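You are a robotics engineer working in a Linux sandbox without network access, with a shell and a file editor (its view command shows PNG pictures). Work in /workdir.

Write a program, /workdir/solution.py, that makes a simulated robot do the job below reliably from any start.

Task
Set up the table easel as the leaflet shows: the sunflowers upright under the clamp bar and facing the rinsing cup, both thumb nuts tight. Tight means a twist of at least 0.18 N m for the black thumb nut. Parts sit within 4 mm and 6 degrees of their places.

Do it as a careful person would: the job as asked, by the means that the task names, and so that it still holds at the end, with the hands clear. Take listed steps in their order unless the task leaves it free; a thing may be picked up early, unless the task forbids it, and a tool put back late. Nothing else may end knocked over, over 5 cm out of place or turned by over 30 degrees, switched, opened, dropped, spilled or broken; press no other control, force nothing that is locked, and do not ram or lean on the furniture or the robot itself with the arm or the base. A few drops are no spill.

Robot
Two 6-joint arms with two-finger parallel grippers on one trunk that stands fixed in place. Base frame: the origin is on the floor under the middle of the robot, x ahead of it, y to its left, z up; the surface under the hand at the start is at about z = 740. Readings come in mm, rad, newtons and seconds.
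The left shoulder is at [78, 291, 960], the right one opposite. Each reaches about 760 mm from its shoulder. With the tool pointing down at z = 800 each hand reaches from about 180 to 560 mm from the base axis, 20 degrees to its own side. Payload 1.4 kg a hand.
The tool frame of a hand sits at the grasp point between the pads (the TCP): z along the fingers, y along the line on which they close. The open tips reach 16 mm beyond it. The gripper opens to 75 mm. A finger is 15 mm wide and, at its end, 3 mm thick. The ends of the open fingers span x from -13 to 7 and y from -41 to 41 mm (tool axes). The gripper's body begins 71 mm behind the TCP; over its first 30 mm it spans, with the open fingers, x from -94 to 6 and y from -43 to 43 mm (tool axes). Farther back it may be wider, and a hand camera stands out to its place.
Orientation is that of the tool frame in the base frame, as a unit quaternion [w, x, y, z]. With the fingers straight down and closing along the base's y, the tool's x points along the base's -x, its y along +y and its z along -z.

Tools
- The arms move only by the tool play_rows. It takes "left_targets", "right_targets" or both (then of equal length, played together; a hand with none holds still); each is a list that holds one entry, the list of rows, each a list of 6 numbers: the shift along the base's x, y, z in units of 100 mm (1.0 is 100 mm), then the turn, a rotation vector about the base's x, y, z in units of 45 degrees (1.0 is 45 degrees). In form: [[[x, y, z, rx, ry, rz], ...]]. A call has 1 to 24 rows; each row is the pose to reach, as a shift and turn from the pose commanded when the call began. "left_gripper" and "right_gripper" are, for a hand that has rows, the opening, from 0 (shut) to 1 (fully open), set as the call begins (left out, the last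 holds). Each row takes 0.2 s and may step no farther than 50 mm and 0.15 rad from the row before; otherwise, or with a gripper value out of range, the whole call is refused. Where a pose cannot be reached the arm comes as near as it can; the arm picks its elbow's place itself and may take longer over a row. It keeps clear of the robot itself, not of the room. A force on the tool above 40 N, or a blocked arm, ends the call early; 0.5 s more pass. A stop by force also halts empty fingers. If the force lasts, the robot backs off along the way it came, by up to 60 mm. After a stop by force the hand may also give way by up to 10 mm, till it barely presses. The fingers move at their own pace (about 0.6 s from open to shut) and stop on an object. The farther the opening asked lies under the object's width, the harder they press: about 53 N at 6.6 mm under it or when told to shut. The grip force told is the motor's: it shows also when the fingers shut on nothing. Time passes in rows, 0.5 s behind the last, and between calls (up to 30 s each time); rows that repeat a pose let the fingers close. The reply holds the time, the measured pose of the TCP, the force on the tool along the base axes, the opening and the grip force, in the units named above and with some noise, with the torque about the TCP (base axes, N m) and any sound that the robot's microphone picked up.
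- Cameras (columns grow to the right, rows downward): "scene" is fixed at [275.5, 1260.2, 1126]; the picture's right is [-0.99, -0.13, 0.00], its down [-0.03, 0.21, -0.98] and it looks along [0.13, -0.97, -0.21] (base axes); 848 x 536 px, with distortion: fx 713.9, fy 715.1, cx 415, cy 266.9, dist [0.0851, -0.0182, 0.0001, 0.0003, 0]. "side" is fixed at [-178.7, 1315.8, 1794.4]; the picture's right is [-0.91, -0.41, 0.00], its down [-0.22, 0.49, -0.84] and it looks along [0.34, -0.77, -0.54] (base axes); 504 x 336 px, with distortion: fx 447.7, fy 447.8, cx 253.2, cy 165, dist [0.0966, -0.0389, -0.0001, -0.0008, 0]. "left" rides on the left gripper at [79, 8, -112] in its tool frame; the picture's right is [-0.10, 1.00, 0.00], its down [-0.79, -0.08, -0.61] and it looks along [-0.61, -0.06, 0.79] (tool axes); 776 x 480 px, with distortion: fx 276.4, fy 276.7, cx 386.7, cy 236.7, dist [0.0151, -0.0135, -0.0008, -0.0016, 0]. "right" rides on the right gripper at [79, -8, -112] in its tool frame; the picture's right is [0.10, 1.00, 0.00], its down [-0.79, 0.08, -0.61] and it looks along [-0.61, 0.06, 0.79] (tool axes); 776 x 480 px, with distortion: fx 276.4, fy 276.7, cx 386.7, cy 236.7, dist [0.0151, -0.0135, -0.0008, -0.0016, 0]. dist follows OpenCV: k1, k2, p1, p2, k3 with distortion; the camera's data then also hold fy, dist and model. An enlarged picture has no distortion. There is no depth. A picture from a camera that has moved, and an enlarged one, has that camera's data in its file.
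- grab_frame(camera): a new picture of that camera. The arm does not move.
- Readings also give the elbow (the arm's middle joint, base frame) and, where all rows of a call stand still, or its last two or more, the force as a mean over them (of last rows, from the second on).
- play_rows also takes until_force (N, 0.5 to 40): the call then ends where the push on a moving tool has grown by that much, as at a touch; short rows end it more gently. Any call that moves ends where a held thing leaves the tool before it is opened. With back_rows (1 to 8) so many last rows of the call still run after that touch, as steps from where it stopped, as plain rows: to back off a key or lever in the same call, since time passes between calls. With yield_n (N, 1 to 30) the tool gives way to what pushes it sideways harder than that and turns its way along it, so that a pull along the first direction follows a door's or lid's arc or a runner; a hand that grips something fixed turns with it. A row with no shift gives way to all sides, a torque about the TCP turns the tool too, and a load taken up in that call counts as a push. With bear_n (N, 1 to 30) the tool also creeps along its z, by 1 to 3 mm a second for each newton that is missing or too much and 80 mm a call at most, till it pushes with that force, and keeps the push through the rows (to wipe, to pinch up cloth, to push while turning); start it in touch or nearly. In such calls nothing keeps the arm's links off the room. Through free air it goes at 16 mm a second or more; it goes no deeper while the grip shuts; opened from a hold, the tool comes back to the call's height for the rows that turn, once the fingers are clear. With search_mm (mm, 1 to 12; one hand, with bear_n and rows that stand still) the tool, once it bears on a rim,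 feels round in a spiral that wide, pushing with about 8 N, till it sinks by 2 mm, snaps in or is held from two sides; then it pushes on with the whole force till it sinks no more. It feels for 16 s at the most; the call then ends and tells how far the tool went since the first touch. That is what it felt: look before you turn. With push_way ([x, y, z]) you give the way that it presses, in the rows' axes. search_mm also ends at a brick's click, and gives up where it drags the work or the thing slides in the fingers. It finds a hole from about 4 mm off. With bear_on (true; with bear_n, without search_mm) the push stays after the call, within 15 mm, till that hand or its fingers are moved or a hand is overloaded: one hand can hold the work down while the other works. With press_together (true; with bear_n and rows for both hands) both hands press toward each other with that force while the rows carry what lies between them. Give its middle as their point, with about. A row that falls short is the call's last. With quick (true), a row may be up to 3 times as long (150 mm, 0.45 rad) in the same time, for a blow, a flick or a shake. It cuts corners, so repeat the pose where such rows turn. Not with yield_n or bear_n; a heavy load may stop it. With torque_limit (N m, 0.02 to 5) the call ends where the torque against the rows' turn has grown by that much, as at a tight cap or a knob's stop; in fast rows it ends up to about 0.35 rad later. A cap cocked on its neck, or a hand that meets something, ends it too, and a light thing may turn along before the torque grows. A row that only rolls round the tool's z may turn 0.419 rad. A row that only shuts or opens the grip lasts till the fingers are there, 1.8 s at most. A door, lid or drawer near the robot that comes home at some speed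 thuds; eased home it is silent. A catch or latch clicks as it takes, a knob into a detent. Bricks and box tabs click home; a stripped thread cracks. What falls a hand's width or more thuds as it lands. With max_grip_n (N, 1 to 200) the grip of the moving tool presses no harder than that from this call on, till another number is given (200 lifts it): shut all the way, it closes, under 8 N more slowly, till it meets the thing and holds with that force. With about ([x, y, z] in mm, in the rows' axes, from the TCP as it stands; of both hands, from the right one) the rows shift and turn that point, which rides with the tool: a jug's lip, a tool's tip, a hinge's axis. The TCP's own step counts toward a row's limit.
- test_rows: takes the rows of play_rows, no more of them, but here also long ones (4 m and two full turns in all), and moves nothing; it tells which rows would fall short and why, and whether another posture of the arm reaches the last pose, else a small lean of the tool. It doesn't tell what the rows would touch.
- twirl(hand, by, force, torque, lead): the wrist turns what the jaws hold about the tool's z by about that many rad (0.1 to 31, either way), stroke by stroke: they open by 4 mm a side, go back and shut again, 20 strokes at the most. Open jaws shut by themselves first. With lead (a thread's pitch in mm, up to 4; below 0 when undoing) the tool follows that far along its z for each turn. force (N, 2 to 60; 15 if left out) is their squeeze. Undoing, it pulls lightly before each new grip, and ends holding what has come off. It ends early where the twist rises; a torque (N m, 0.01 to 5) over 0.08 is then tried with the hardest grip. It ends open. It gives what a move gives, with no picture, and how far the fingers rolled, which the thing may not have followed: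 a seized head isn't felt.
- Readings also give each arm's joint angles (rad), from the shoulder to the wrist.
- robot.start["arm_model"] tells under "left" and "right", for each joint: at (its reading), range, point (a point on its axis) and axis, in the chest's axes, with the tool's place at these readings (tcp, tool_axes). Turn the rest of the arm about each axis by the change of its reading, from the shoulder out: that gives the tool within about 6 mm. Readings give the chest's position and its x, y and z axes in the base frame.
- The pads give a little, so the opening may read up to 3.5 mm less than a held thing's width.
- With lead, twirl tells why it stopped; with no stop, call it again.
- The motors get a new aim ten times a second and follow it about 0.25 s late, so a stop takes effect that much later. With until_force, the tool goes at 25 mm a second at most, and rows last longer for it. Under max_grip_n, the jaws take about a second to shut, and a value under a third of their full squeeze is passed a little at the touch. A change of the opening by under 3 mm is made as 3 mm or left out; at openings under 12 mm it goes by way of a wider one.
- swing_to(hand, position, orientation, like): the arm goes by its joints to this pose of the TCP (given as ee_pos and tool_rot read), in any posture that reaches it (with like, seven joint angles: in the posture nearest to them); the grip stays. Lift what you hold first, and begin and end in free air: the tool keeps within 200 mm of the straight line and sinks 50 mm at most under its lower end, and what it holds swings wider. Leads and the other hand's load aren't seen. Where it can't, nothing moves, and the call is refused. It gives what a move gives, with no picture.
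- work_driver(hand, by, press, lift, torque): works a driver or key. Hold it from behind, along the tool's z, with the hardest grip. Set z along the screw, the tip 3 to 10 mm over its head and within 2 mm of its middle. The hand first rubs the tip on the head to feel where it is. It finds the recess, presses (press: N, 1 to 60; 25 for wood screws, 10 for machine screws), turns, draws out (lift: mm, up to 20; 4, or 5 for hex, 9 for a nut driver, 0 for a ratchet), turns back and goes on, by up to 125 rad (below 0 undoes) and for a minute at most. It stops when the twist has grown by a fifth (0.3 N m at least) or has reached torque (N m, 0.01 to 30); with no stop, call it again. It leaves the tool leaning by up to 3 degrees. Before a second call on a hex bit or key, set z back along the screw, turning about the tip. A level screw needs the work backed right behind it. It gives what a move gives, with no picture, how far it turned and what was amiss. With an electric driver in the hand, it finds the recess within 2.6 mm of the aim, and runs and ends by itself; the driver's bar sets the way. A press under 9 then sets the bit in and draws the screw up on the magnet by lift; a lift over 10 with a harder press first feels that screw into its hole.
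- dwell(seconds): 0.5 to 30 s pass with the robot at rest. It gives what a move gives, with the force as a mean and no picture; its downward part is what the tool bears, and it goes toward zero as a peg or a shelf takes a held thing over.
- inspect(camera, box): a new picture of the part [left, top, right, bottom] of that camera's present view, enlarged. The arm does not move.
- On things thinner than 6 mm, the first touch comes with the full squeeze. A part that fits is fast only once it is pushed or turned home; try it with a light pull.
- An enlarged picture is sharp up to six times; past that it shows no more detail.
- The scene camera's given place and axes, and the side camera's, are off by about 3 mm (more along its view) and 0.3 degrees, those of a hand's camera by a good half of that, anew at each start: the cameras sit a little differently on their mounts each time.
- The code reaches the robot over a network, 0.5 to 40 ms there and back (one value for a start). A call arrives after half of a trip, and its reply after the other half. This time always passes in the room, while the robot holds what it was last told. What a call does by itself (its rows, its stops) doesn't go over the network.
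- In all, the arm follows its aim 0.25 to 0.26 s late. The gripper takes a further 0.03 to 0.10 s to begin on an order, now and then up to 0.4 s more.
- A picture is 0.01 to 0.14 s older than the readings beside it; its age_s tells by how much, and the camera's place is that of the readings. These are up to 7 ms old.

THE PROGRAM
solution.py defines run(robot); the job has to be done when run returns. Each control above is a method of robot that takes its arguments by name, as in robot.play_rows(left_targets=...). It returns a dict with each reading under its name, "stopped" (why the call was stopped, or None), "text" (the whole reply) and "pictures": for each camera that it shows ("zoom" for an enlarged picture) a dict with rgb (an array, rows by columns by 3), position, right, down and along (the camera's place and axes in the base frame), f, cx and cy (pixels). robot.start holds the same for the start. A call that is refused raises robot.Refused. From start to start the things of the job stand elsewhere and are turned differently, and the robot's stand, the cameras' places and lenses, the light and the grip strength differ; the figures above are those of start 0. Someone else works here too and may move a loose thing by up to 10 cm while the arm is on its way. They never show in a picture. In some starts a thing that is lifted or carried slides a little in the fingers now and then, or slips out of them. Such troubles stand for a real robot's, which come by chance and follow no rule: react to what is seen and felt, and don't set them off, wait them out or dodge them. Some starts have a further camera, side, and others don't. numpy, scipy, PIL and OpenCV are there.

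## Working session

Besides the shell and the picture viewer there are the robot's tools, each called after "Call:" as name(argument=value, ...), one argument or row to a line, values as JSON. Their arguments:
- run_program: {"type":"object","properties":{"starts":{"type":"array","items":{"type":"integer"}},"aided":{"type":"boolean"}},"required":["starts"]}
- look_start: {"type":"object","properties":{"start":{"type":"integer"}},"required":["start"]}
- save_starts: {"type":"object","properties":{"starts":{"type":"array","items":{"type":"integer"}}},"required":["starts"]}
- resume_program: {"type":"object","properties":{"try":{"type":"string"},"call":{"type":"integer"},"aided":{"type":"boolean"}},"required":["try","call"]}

Start 0 reads:
time: 0.0
left_ee_pos: [294.1, 158.1, 1024.7]
left_tool_rot: [0.004, 0.002, 1.0, -0.009]
left_contact_force: [0.2, -0.3, -0.5]
left_ft_torque: [0.01, -0.02, 0.02]
left_width: 75.1
left_grasp_force: 0.1
left_joint angles: [0.466, 0.154, 0.0, 1.48, 1.492, 1.559, 0.461]
left_elbow: [114.2, 273.0, 1221.1]
right_ee_pos: [265.3, -457.1, 964.1]
right_tool_rot: [-0.008, 0.002, 1.0, -0.005]
right_contact_force: [0.2, -0.5, 0.1]
right_ft_torque: [-0.01, -0.01, 0.01]
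right_width: 75.1
right_grasp_force: 0.1
right_joint angles: [-0.553, 0.096, 0.0, 1.791, 1.264, 1.588, -0.55]
right_elbow: [99.0, -324.0, 1223.0]
chest position: [0.0, 0.2, 960.1]
chest axes: [[1.0, 0.0, 0.0], [0.0, 1.0, 0.0], [0.0, 0.0, 1.0]]
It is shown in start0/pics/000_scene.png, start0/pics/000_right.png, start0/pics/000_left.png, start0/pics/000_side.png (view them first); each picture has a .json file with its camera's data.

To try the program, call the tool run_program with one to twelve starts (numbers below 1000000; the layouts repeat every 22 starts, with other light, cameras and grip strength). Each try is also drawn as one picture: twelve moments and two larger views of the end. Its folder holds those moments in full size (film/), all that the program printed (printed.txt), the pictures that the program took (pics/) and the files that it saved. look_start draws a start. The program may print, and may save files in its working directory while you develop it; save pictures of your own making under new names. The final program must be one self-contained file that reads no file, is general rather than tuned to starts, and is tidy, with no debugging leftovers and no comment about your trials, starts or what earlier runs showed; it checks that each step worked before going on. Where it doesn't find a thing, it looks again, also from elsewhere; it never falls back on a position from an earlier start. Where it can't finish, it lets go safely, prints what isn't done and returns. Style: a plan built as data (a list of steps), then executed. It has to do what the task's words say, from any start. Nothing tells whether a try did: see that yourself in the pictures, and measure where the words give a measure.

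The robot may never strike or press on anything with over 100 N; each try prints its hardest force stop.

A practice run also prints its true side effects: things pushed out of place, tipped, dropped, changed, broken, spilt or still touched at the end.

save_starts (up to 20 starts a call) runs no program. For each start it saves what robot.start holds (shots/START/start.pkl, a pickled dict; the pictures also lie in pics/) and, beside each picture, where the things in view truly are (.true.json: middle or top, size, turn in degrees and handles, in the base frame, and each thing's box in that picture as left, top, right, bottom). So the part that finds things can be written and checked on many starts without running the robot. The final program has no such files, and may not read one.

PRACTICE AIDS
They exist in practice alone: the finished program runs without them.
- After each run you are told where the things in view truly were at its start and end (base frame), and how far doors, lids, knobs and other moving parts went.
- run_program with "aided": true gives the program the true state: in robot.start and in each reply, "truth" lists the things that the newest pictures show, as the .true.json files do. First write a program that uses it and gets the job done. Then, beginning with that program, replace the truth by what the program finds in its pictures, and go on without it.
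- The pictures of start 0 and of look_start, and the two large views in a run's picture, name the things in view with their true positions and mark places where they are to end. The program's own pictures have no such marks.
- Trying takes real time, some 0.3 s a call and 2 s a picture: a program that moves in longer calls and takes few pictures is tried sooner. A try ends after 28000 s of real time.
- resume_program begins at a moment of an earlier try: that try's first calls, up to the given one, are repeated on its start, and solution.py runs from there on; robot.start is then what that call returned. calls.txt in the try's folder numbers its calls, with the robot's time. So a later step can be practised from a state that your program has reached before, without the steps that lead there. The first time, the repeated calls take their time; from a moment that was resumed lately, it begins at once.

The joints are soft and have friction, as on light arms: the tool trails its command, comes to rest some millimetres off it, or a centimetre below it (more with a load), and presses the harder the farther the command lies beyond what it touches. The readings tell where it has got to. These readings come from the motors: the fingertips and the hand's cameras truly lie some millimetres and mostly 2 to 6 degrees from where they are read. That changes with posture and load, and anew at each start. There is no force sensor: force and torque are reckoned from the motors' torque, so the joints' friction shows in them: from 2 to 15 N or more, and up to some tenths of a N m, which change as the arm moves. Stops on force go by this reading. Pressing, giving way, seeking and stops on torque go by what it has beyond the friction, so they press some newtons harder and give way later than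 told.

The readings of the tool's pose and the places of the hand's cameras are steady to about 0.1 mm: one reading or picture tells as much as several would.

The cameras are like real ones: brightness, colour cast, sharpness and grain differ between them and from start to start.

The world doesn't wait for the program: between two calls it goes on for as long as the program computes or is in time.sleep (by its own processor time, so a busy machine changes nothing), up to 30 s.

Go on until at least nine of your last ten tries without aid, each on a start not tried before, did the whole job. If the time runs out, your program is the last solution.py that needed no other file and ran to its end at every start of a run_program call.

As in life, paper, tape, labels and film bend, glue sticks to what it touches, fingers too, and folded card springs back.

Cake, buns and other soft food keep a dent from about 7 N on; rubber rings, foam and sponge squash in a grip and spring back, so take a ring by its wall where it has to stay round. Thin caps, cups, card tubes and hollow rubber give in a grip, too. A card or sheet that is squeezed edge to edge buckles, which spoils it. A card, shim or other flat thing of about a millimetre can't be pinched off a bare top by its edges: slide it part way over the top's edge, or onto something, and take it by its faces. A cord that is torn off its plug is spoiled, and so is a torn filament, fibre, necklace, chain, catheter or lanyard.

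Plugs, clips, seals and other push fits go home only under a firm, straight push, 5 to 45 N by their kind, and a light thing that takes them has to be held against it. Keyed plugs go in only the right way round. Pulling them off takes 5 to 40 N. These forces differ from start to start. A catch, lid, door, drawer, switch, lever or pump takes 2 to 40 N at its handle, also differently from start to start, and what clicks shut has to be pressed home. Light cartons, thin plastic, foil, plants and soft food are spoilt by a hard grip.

```bash
cd /workdir; ls -laR . | head -50; cat start0/pics/*.json; nproc; free -g; python3 -c "import cv2, scipy, numpy; print(cv2.__version__, scipy.__version__, numpy.__version__)"
```

```text
.:
total 16
drwxr-xr-x  4 agent agent 4096 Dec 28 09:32 .
drwxr-xr-x 22 root  root  4096 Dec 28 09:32 ..
drwxr-xr-x  2 agent agent 4096 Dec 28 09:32 pics
drwxr-xr-x  3 agent agent 4096 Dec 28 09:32 start0

./pics:
total 8
drwxr-xr-x 2 agent agent 4096 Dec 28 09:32 .
drwxr-xr-x 4 agent agent 4096 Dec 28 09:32 ..

./start0:
total 12
drwxr-xr-x 3 agent agent 4096 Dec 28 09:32 .
drwxr-xr-x 4 agent agent 4096 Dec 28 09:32 ..
drwxr-xr-x 2 agent agent 4096 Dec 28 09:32 pics

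./start0/pics:
total 1632
drwxr-xr-x 2 agent agent   4096 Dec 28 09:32 .
drwxr-xr-x 3 agent agent   4096 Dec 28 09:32 ..
-rw-r--r-- 1 agent agent    277 Jan  1  1970 000_left.json
-rw-r--r-- 1 agent agent 399601 Jan  1  1970 000_left.png
-rw-r--r-- 1 agent agent    277 Jan  1  1970 000_right.json
-rw-r--r-- 1 agent agent 429498 Jan  1  1970 000_right.png
-rw-r--r-- 1 agent agent    275 Jan  1  1970 000_scene.json
-rw-r--r-- 1 agent agent 590937 Jan  1  1970 000_scene.png
-rw-r--r-- 1 agent agent    278 Jan  1  1970 000_side.json
-rw-r--r-- 1 agent agent 220520 Jan  1  1970 000_side.png
{"position": [213.7, 167.8, 1137.7], "right": [0.1021, 0.9946, -0.0164], "down": [0.7822, -0.0701, 0.6192], "along": [0.6147, -0.0761, -0.785], "f": 276.4, "cx": 386.7, "cy": 236.7, "fy": 276.7, "dist": [0.0151, -0.0135, -0.0008, -0.0016, 0], "model": "radial", "age_s": 0.025}{"position": [188.5, -463.8, 1077.2], "right": [-0.094, 0.9955, -0.0082], "down": [0.7978, 0.0803, 0.5976], "along": [0.5955, 0.0496, -0.8018], "f": 276.4, "cx": 386.7, "cy": 236.7, "fy": 276.7, "dist": [0.0151, -0.0135, -0.0008, -0.0016, 0], "model": "radial", "age_s": 0.037}{"position": [275.5, 1260.2, 1126.0], "right": [-0.9913, -0.1317, 0.0], "down": [-0.028, 0.2107, -0.9771], "along": [0.1287, -0.9686, -0.2126], "f": 713.9, "cx": 415.0, "cy": 266.9, "fy": 715.1, "dist": [0.0851, -0.0182, 0.0001, 0.0003, 0], "model": "radial", "age_s": 0.089}{"position": [-178.7, 1315.8, 1794.4], "right": [-0.9142, -0.4052, 0.0], "down": [-0.2194, 0.495, -0.8407], "along": [0.3407, -0.7686, -0.5415], "f": 447.7, "cx": 253.2, "cy": 165.0, "fy": 447.8, "dist": [0.0966, -0.0389, -0.0001, -0.0008, 0], "model": "radial", "age_s": 0.116}2
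               total        used        free      shared  buff/cache   available
Mem:               3           0           3           0           0           3
Swap:              0           0           0
4.12.0 1.16.1 2.3.5
```

View /workdir/start0/pics/000_scene.png

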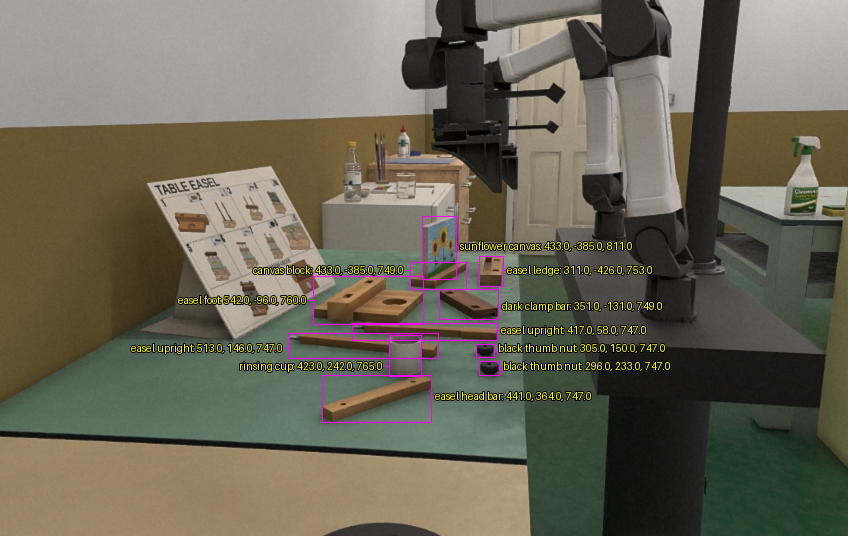

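View /workdir/start0/pics/000_right.png

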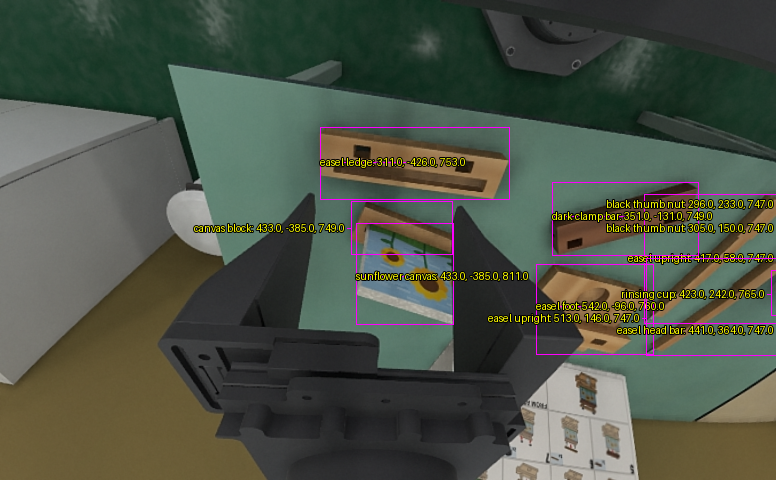

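View /workdir/start0/pics/000_left.png

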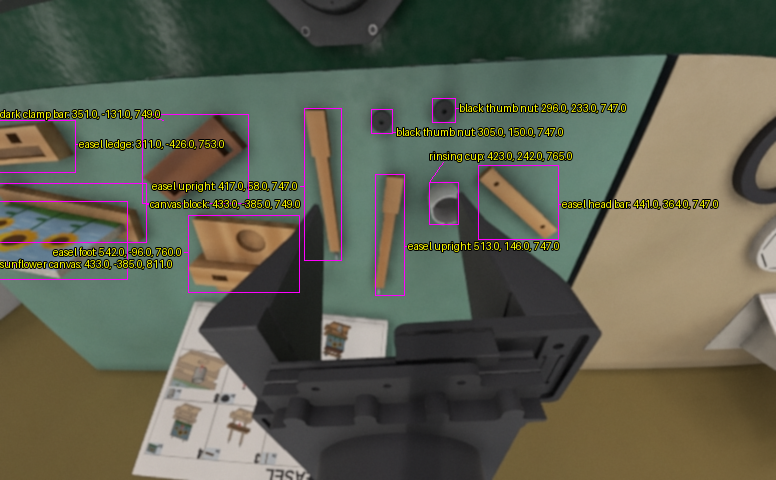

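View /workdir/start0/pics/000_side.png

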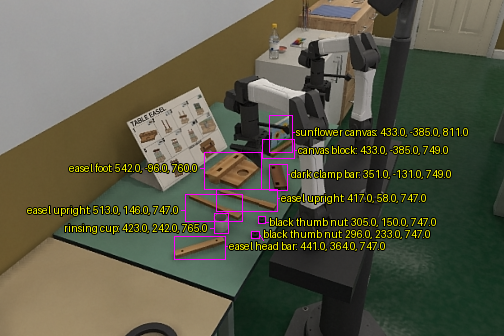

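Call:
save_starts(
  starts=[0,1,2,3,4,5,6,7,8,9,10,11,12,13,14,15,16,17,18,19],
)

```text
shots/0: start.pkl, pics/000_scene.true.json, pics/000_right.true.json, pics/000_left.true.json, pics/000_side.true.json
shots/1: start.pkl, pics/000_scene.true.json, pics/000_right.true.json, pics/000_left.true.json, pics/000_side.true.json
shots/2: start.pkl, pics/000_scene.true.json, pics/000_right.true.json, pics/000_left.true.json, pics/000_side.true.json
shots/3: start.pkl, pics/000_scene.true.json, pics/000_right.true.json, pics/000_left.true.json, pics/000_side.true.json
shots/4: start.pkl, pics/000_scene.true.json, pics/000_right.true.json, pics/000_left.true.json, pics/000_side.true.json
shots/5: start.pkl, pics/000_scene.true.json, pics/000_right.true.json, pics/000_left.true.json, pics/000_side.true.json
shots/6: start.pkl, pics/000_scene.true.json, pics/000_right.true.json, pics/000_left.true.json, pics/000_side.true.json
shots/7: start.pkl, pics/000_scene.true.json, pics/000_right.true.json, pics/000_left.true.json, pics/000_side.true.json
shots/8: start.pkl, pics/000_scene.true.json, pics/000_right.true.json, pics/000_left.true.json, pics/000_side.true.json
shots/9: start.pkl, pics/000_scene.true.json, pics/000_right.true.json, pics/000_left.true.json, pics/000_side.true.json
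shots/10: start.pkl, pics/000_scene.true.json, pics/000_right.true.json, pics/000_left.true.json, pics/000_side.true.json
shots/11: start.pkl, pics/000_scene.true.json, pics/000_right.true.json, pics/000_left.true.json, pics/000_side.true.json
shots/12: start.pkl, pics/000_scene.true.json, pics/000_right.true.json, pics/000_left.true.json, pics/000_side.true.json
shots/13: start.pkl, pics/000_scene.true.json, pics/000_right.true.json, pics/000_left.true.json, pics/000_side.true.json
shots/14: start.pkl, pics/000_scene.true.json, pics/000_right.true.json, pics/000_left.true.json, pics/000_side.true.json
shots/15: start.pkl, pics/000_scene.true.json, pics/000_right.true.json, pics/000_left.true.json, pics/000_side.true.json
shots/16: start.pkl, pics/000_scene.true.json, pics/000_right.true.json, pics/000_left.true.json, pics/000_side.true.json
shots/17: start.pkl, pics/000_scene.true.json, pics/000_right.true.json, pics/000_left.true.json, pics/000_side.true.json
shots/18: start.pkl, pics/000_scene.true.json, pics/000_right.true.json, pics/000_left.true.json, pics/000_side.true.json
shots/19: start.pkl, pics/000_scene.true.json, pics/000_right.true.json, pics/000_left.true.json, pics/000_side.true.json
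```

```bash
cd /workdir; cat > solution.py <<'EOF'
import numpy as np
from PIL import Image
def run(robot):
    s = robot.start
    for k,v in s.items():
        if k!='pictures': print(k, v)
    print([m for m in dir(robot) if not m.startswith('_')])
    r = robot.inspect(camera='scene', box=[140,160,340,345])
    print({k:v for k,v in r.items() if k!='pictures'})
    print({k:(v if k!='rgb' else v.shape) for k,v in r['pictures']['zoom'].items()})
    r = robot.inspect(camera='scene', box=[150,170,270,260])
    r = robot.inspect(camera='scene', box=[190,240,330,340])
    r = robot.inspect(camera='scene', box=[280,200,520,430])
    r = robot.inspect(camera='left', box=[130,290,400,480])
EOF
```

```text
(no output)
```

Call:
run_program(
  starts=[0],
  aided=true,
)

```text
start 0: the program ran to its end; ended at 0 s after 5 calls; force stops 0; side effects: none; picture: runs/002_start0/film.png
truly, at the start (base frame, mm): easel foot middle [542.0, -96.0, 760.0], turned -98.0 degrees; easel upright middle [417.0, 58.0, 747.0], turned -92.0 degrees; easel upright middle [513.0, 146.0, 747.0], turned -99.0 degrees; easel ledge middle [311.0, -426.0, 753.0], turned 90.0 degrees; sunflower canvas middle [433.0, -385.0, 811.0], turned -106.0 degrees; dark clamp bar middle [351.0, -131.0, 749.0], turned -60.0 degrees; easel head bar middle [441.0, 364.0, 747.0], turned 48.0 degrees; rinsing cup middle [423.0, 242.0, 765.0], turned -160.0 degrees; black thumb nut middle [305.0, 150.0, 747.0], turned -152.0 degrees; black thumb nut middle [296.0, 233.0, 747.0], turned 144.0 degrees; canvas block middle [433.0, -385.0, 749.0], turned -106.0 degrees
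truly, at the end (base frame, mm): easel foot middle [542.0, -96.0, 760.0], turned -98.0 degrees; easel upright middle [417.0, 58.0, 747.0], turned -92.0 degrees; easel upright middle [513.0, 146.0, 747.0], turned -99.0 degrees; easel ledge middle [311.0, -426.0, 753.0], turned 90.0 degrees; sunflower canvas middle [433.0, -385.0, 811.0], turned -106.0 degrees; dark clamp bar middle [351.0, -131.0, 749.0], turned -60.0 degrees; easel head bar middle [441.0, 364.0, 747.0], turned 48.0 degrees; rinsing cup middle [423.0, 242.0, 765.0], turned -160.0 degrees; black thumb nut middle [305.0, 150.0, 747.0], turned -152.0 degrees; black thumb nut middle [296.0, 233.0, 747.0], turned 144.0 degrees; canvas block middle [433.0, -385.0, 749.0], turned -106.0 degrees
.0, -310.5, 0.0], [77.0, -310.5, 0.0], [98.6, -323.8, 262.8], [312.6, -455.9, 243.6], [345.6, -476.4, 169.3], [311.5, -456.0, 134.4]], 'axis': [[0.0, 0.0, 1.0], [0.5254, 0.8509, 0.0], [0.0, 0.0, 0.0], [0.5254, 0.8509, 0.0], [0.5254, 0.8509, 0.0], [-0.8509, 0.5253, 0.0082], [-0.0161, -0.0104, -0.9998]], 'slides': [False, False, False, False, False, False, False], 'tcp': [265.4, -457.2, 4.1], 'tool_axes': [[-0.9999, 0.0037, 0.016], [0.0036, 0.9999, -0.0105], [-0.0161, -0.0104, -0.9998]]}}
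['Refused', 'start']
{'stopped': None, 'text': '2.93 times; it has an f, cx and cy of its own', '2.93 times; it has an f, cx and cy of its own': '', 'truth': [{'name': 'easel foot', 'centre': [542.0, -96.0, 760.0], 'size': [220.0, 170.0, 40.0], 'yaw': -98.0, 'tilt': 0, 'foot_top_z': [740.0, 780.0]}, {'name': 'easel upright', 'centre': [417.0, 58.0, 747.0], 'size': [26.0, 14.0, 259.0], 'yaw': -92.0, 'tilt': 90, 'foot_top_z': [740.0, 754.0]}, {'name': 'easel upright', 'centre': [513.0, 146.0, 747.0], 'size': [26.0, 14.0, 259.0], 'yaw': -99.0, 'tilt': 90, 'foot_top_z': [740.0, 754.0]}, {'name': 'easel ledge', 'centre': [311.0, -426.0, 753.0], 'size': [216.0, 50.0, 26.0], 'yaw': 90.0, 'tilt': 0, 'foot_top_z': [740.0, 766.0]}, {'name': 'sunflower canvas', 'centre': [433.0, -385.0, 811.0], 'size': [180.0, 15.0, 130.0], 'yaw': -106.0, 'tilt': 0, 'foot_top_z': [746.0, 876.0]}, {'name': 'dark clamp bar', 'centre': [351.0, -131.0, 749.0], 'size': [164.0, 52.0, 18.0], 'yaw': -60.0, 'tilt': 0, 'foot_top_z': [740.0, 758.0]}, {'name': 'easel head bar', 'centre': [441.0, 364.0, 747.0], 'size': [170.0, 24.0, 14.0], 'yaw': 48.0, 'tilt': 0, 'foot_top_z': [740.0, 754.0]}, {'name': 'rinsing cup', 'centre': [423.0, 242.0, 765.0], 'size': [48.0, 48.0, 50.0], 'yaw': -160.0, 'tilt': 0, 'foot_top_z': [740.0, 790.0]}, {'name': 'black thumb nut', 'centre': [305.0, 150.0, 747.0], 'size': [28.0, 28.0, 14.0], 'yaw': -152.0, 'tilt': 0, 'foot_top_z': [740.0, 754.0]}, {'name': 'black thumb nut', 'centre': [296.0, 233.0, 747.0], 'size': [28.0, 28.0, 14.0], 'yaw': 144.0, 'tilt': 0, 'foot_top_z': [740.0, 754.0]}, {'name': 'canvas block', 'centre': [433.0, -385.0, 749.0], 'size': [210.0, 60.0, 18.0], 'yaw': -106.0, 'tilt': 0, 'foot_top_z': [740.0, 758.0]}]}
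{'position': array([ 275.5, 1260.2, 1126. ]), 'right': array([-0.9913, -0.1317,  0.    ]), 'down': array([-0.028 ,  0.2107, -0.9771]), 'along': array([ 0.1287, -0.9686, -0.2126]), 'f': 2090.8, 'cx': 931.5, 'cy': 311.6, 'age_s': 0.082, 'rgb': (540, 848, 3)}
```

```bash
cd /workdir; ls -R runs | head -50; cat runs/002_start0/printed.txt | cut -c1-2500; cat runs/002_start0/calls.txt; cat shots/0/pics/000_left.true.json
```

```text
runs:
002_start0

runs/002_start0:
calls.txt
film
film.png
pics
printed.txt
solution.py

runs/002_start0/film:
00_0s.png
01_0s.png
02_0s.png
03_0s.png
04_0s.png
05_0s.png
06_0s.png
07_0s.png
08_0s.png
09_0s.png
10_0s.png
11_0s.png

runs/002_start0/pics:
000_left.json
000_left.png
000_right.json
000_right.png
000_scene.json
000_scene.png
000_side.json
000_side.png
001_zoom.json
001_zoom.png
002_zoom.json
002_zoom.png
003_zoom.json
003_zoom.png
004_zoom.json
004_zoom.png
005_zoom.json
005_zoom.png
stopped None
text time: 0.0
left_ee_pos: [294.1, 158.1, 1024.7]
left_tool_rot: [0.004, 0.002, 1.0, -0.009]
left_contact_force: [0.2, -0.3, -0.5]
left_ft_torque: [0.01, -0.02, 0.02]
left_width: 75.1
left_grasp_force: 0.1
left_joint angles: [0.466, 0.154, 0.0, 1.48, 1.492, 1.559, 0.461]
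left_elbow: [114.2, 273.0, 1221.1]
right_ee_pos: [265.3, -457.1, 964.1]
right_tool_rot: [-0.008, 0.002, 1.0, -0.005]
right_contact_force: [0.2, -0.5, 0.1]
right_ft_torque: [-0.01, -0.01, 0.01]
right_width: 75.1
right_grasp_force: 0.1
right_joint angles: [-0.553, 0.096, 0.0, 1.791, 1.264, 1.588, -0.55]
right_elbow: [99.0, -324.0, 1223.0]
chest position: [0.0, 0.2, 960.1]
chest axes: [[1.0, 0.0, 0.0], [0.0, 1.0, 0.0], [0.0, 0.0, 1.0]]
time 0.0
left_ee_pos [294.1, 158.1, 1024.7]
left_tool_rot [0.004, 0.002, 1.0, -0.009]
left_contact_force [0.2, -0.3, -0.5]
left_ft_torque [0.01, -0.02, 0.02]
left_width 75.1
left_grasp_force 0.1
left_joint angles [0.466, 0.154, 0.0, 1.48, 1.492, 1.559, 0.461]
left_elbow [114.2, 273.0, 1221.1]
right_ee_pos [265.3, -457.1, 964.1]
right_tool_rot [-0.008, 0.002, 1.0, -0.005]
right_contact_force [0.2, -0.5, 0.1]
right_ft_torque [-0.01, -0.01, 0.01]
right_width 75.1
right_grasp_force 0.1
right_joint angles [-0.553, 0.096, 0.0, 1.791, 1.264, 1.588, -0.55]
right_elbow [99.0, -324.0, 1223.0]
chest position [0.0, 0.2, 960.1]
chest axes [[1.0, 0.0, 0.0], [0.0, 1.0, 0.0], [0.0, 0.0, 1.0]]
truth [{'name': 'easel foot', 'centre': [542.0, -96.0, 760.0], 'size': [220.0, 170.0, 40.0], 'yaw': -98.0, 'tilt': 0, 'foot_top_z': [740.0, 780.0]}, {'name': 'easel upright', 'centre': [417.0, 58.0, 747.0], 'size': [26.0, 14.0, 259.0], 'yaw': -92.0, 'tilt': 90, 'foot_top_z': [740.0, 754.0]}, {'name': 'easel upright', 'centre': [513.0, 146.0, 747.0], 'size': [26.0, 14.0, 259.0], 'yaw': -99.0, 'tilt': 90, 'foot_top_z': [740.0, 754.0]}, {'name': 'easel ledge', 'centre': [311.0, -426.0, 753.0], 'size': [216.0, 50.0, 26.0], 'yaw': 90.0, 'tilt': 0, 'foot_top_z': [740.0, 766.0]}, {'name': 'sunflower canvas', 'centre': [433.0, -385.0, 811.0], 'size': [180.0, 15.0, 130.0], 'yaw':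 -106.0, 'tilt': 0, 'foot_top_z': [746.0, 876.0]}, {'name': 'dark clamp bar', 'centre': [351.0, -131.0, 749.0], 'size': [164.0, 52.0, 18.0], 'yaw': -60.0, 'tilt': 0, 'foot_top_z': [740.0, 758.0]}, {'name': 'easel head bar', 'centre': [441.0, 364.0, 747.0], 'size': [170.0, 24.0, 14.0], 'yaw': 48.0, 'tilt': 0, 'foot_top_z': [740.0, 754.0]}, {'name': 'rinsing cup', 'centre': [423.0, 242.0, 765.0], 'size': [48.0, 48.0, 50.0], 'yaw': -160.0, 'tilt': 0, 'foot_top_z': [740.0, 790.0]}, {'name': 'black thumb nut', 'centre': [305.0, 150.0, 747.0], 'size': [28.0, 28.0, 14.0], 'yaw': -152.0, 'tilt': 0, 'foot_top_z': [740.0, 754.0]}, {'name': 'black thumb nut', 'centre': [296.0, 233.0, 747.0], 'size': [28.0, 28.0, 14.0], 'yaw': 144.0, 'tilt': 0, 'foot_top_z': [740.0, 754.0]}, {'name': 'canvas block', 'centre': [433.0, -385.0, 749.0], 'size': [210.0, 60.0, 18.0], 'yaw': -106.0, 'tilt': 0, 'foot_top_z': [740.0, 758.0]}]
arm_model {'left': {'at': [0.46548, 0.15289, 0.0, 1.48091, 1.49208, 1.5584, 0.46112], 'range': [[-2.58309, 3.01942], [-1.53589, 2.05949], [0.0, 0.0], [0.03491, 3.05433], [-1.53589, 1.53589], [0.03491, 3.10669], [-2.05949, 2.05949]], 'point': [[60.0, 300.0, -40.9], [77.9, 291.0, 0.0], [77.9, 291.0, 0.0], [113.8, 273.0, 260.9], [335.7, 161.5, 305.4], [372.0, 143.3, 232.0], [337.0, 160.4, 196.1]], 'axis': [[0.0, 0.0, -1.0], [0.4488, 0.8936, 0.0], [0.0, 0.0, 0.0], [0.4488, 0.8936, 0.0], [0.4488, 0.8936, 0.0], [0.8935, -0.4488, 0.0157], [-0.0085, 0.0181, 0.9998]], 'slides': [False, False, False, False, False, False, False], 'tcp': [294.1, 158.2, 64.7], 'tool_axes': [[-1.0, 0.0043, -0.0085], [0.0044, 0.9998, -0.018], [0.0085, -0.0181, -0.9998]]}, 'right': {'at': [-0.55309, 0.09599, 0.0, 1.79088, 1.26292, 1.58808, -0.54943], 'range': [[-2.58309, 3.01942], [-1.53589, 2.05949],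 [0.0, 0.0], [0.03491, 3.05433], [-1.53589, 1.53589], [0.03491, 3.10669], [-2.05949, 2.05949]], 'point': [[60.0, -300.0, -40.9], [77.0, -310.5, 0.0], [77.0, -310.5, 0.0], [98.6, -323.8, 262.8], [312.6, -455.9, 243.6], [345.6, -476.4, 169.3], [311.5, -456.0, 134.4]], 'axis': [[0.0, 0.0, 1.0], [0.5254, 0.8509, 0.0], [0.0, 0.0, 0.0], [0.5254, 0.8509, 0.0], [0.5254, 0.8509, 0.0], [-0.8509, 0.5253, 0.0082], [-0.0161, -0.0104, -0.9998]], 'slides': [False, False, False, False, False, False, False], 'tcp': [265.4, -457.2, 4.1], 'tool_axes': [[-0.9999, 0.0037, 0.016], [0.0036, 0.9999, -0.0105], [-0.0161, -0.0104, -0.9998]]}}
['Refused', 'start']
{'stopped': None, 'text': '2.93 times; it has an f, cx and cy of its own', '2.93 times; it has an f, cx and cy of its own': '', 'truth': [{'name': 'easel foot', 'centre': [542.0, -96.0, 760.0], 'size': [220.0, 170.0, 40.0], 'yaw': -98.0, 'tilt': 0, 'foot_top_z': [740.0, 780.0]}, {'name': 'easel upright', 'centre': [417.0, 58.0, 747.0], 'size': [26.0, 14.0, 259.0], 'yaw': -92.0, 'tilt': 90, 'foot_top_z': [740.0, 754.0]}, {'name': 'easel upright', 'centre': [513.0, 146.0, 747.0], 'size': [26.0, 14.0, 259.0], 'yaw': -99.0, 'tilt': 90, 'foot_top_z': [740.0, 754.0]}, {'name': 'easel ledge', 'centre': [311.0, -426.0, 753.0], 'size': [216.0, 50.0, 26.0], 'yaw': 90.0, 'tilt': 0, 'foot_top_z': [740.0, 766.0]}, {'name': 'sunflower canvas', 'centre': [433.0, -385.0, 811.0], 'size': [180.0, 15.0, 130.0], 'yaw': -106.0, 'tilt': 0, 'foot_top_z': [746.0, 876.0]}, {'name': 'dark clamp bar', 'centre': [351.0, -131.0, 749.0], 'size': [164.0, 52.0, 18.0], 'yaw': -60.0, 'tilt': 0, 'foot_top_z': [740.0, 758.0]}, {'name': 'easel head bar', 'centre': [441.0, 364.0, 747.0], 'size': [170.0, 24.0, 14.0], 'yaw': 48.0, 'tilt': 0, 'foot_top_z': [740.0, 754.0]}, {'name':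 'rinsing cup', 'centre': [423.0, 242.0, 765.0], 'size': [48.0, 48.0, 50.0], 'yaw': -160.0, 'tilt': 0, 'foot_top_z': [740.0, 790.0]}, {'name': 'black thumb nut', 'centre': [305.0, 150.0, 747.0], 'size': [28.0, 28.0, 14.0], 'yaw': -152.0, 'tilt': 0, 'foot_top_z': [740.0, 754.0]}, {'name': 'black thumb nut', 'centre': [296.0, 233.0, 747.0], 'size': [28.0, 28.0, 14.0], 'yaw': 144.0, 'tilt': 0, 'foot_top_z': [740.0, 754.0]}, {'name': 'canvas block', 'centre': [433.0, -385.0, 749.0], 'size': [210.0, 60.0, 18.0], 'yaw': -106.0, 'tilt': 0, 'foot_top_z': [740.0, 758.0]}]}
{'position': array([ 275.5, 1260.2, 1126. ]), 'right': array([-0.9913, -0.1317,  0.    ]), 'down': array([-0.028 ,  0.2107, -0.9771]), 'along': array([ 0.1287, -0.9686, -0.2126]), 'f': 2090.8, 'cx': 931.5, 'cy': 311.6, 'age_s': 0.082, 'rgb': (540, 848, 3)}
1 0.1 s inspect
2 0.1 s inspect
3 0.1 s inspect
4 0.1 s inspect
5 0.2 s inspect
{"time_s": 0.0, "things": [{"name": "easel foot", "centre": [542.0, -96.0, 760.0], "size": [220.0, 170.0, 40.0], "yaw": -98.0, "tilt": 0, "foot_top_z": [740.0, 780.0], "box": [188, 215, 299, 292]}, {"name": "easel upright", "centre": [417.0, 58.0, 747.0], "size": [26.0, 14.0, 259.0], "yaw": -92.0, "tilt": 90, "foot_top_z": [740.0, 754.0], "box": [304, 108, 341, 260]}, {"name": "easel upright", "centre": [513.0, 146.0, 747.0], "size": [26.0, 14.0, 259.0], "yaw": -99.0, "tilt": 90, "foot_top_z": [740.0, 754.0], "box": [375, 174, 404, 295]}, {"name": "easel ledge", "centre": [311.0, -426.0, 753.0], "size": [216.0, 50.0, 26.0], "yaw": 90.0, "tilt": 0, "foot_top_z": [740.0, 766.0], "box": [-68, 120, 75, 172]}, {"name": "sunflower canvas", "centre": [433.0, -385.0, 811.0], "size": [180.0, 15.0, 130.0], "yaw": -106.0, "tilt": 0, "foot_top_z": [746.0, 876.0], "box": [-62, 201, 127, 279]},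 {"name": "dark clamp bar", "centre": [351.0, -131.0, 749.0], "size": [164.0, 52.0, 18.0], "yaw": -60.0, "tilt": 0, "foot_top_z": [740.0, 758.0], "box": [142, 114, 248, 203]}, {"name": "easel head bar", "centre": [441.0, 364.0, 747.0], "size": [170.0, 24.0, 14.0], "yaw": 48.0, "tilt": 0, "foot_top_z": [740.0, 754.0], "box": [478, 165, 558, 239]}, {"name": "rinsing cup", "centre": [423.0, 242.0, 765.0], "size": [48.0, 48.0, 50.0], "yaw": -160.0, "tilt": 0, "foot_top_z": [740.0, 790.0], "box": [429, 182, 458, 224]}, {"name": "black thumb nut", "centre": [305.0, 150.0, 747.0], "size": [28.0, 28.0, 14.0], "yaw": -152.0, "tilt": 0, "foot_top_z": [740.0, 754.0], "box": [371, 109, 392, 133]}, {"name": "black thumb nut", "centre": [296.0, 233.0, 747.0], "size": [28.0, 28.0, 14.0], "yaw": 144.0, "tilt": 0, "foot_top_z": [740.0, 754.0], "box": [432, 98, 455, 122]}, {"name": "canvas block", "centre": [433.0, -385.0, 749.0], "size": [210.0, 60.0, 18.0], "yaw": -106.0, "tilt": 0, "foot_top_z": [740.0, 758.0], "box": [-3, 183, 146, 242]}]}
```

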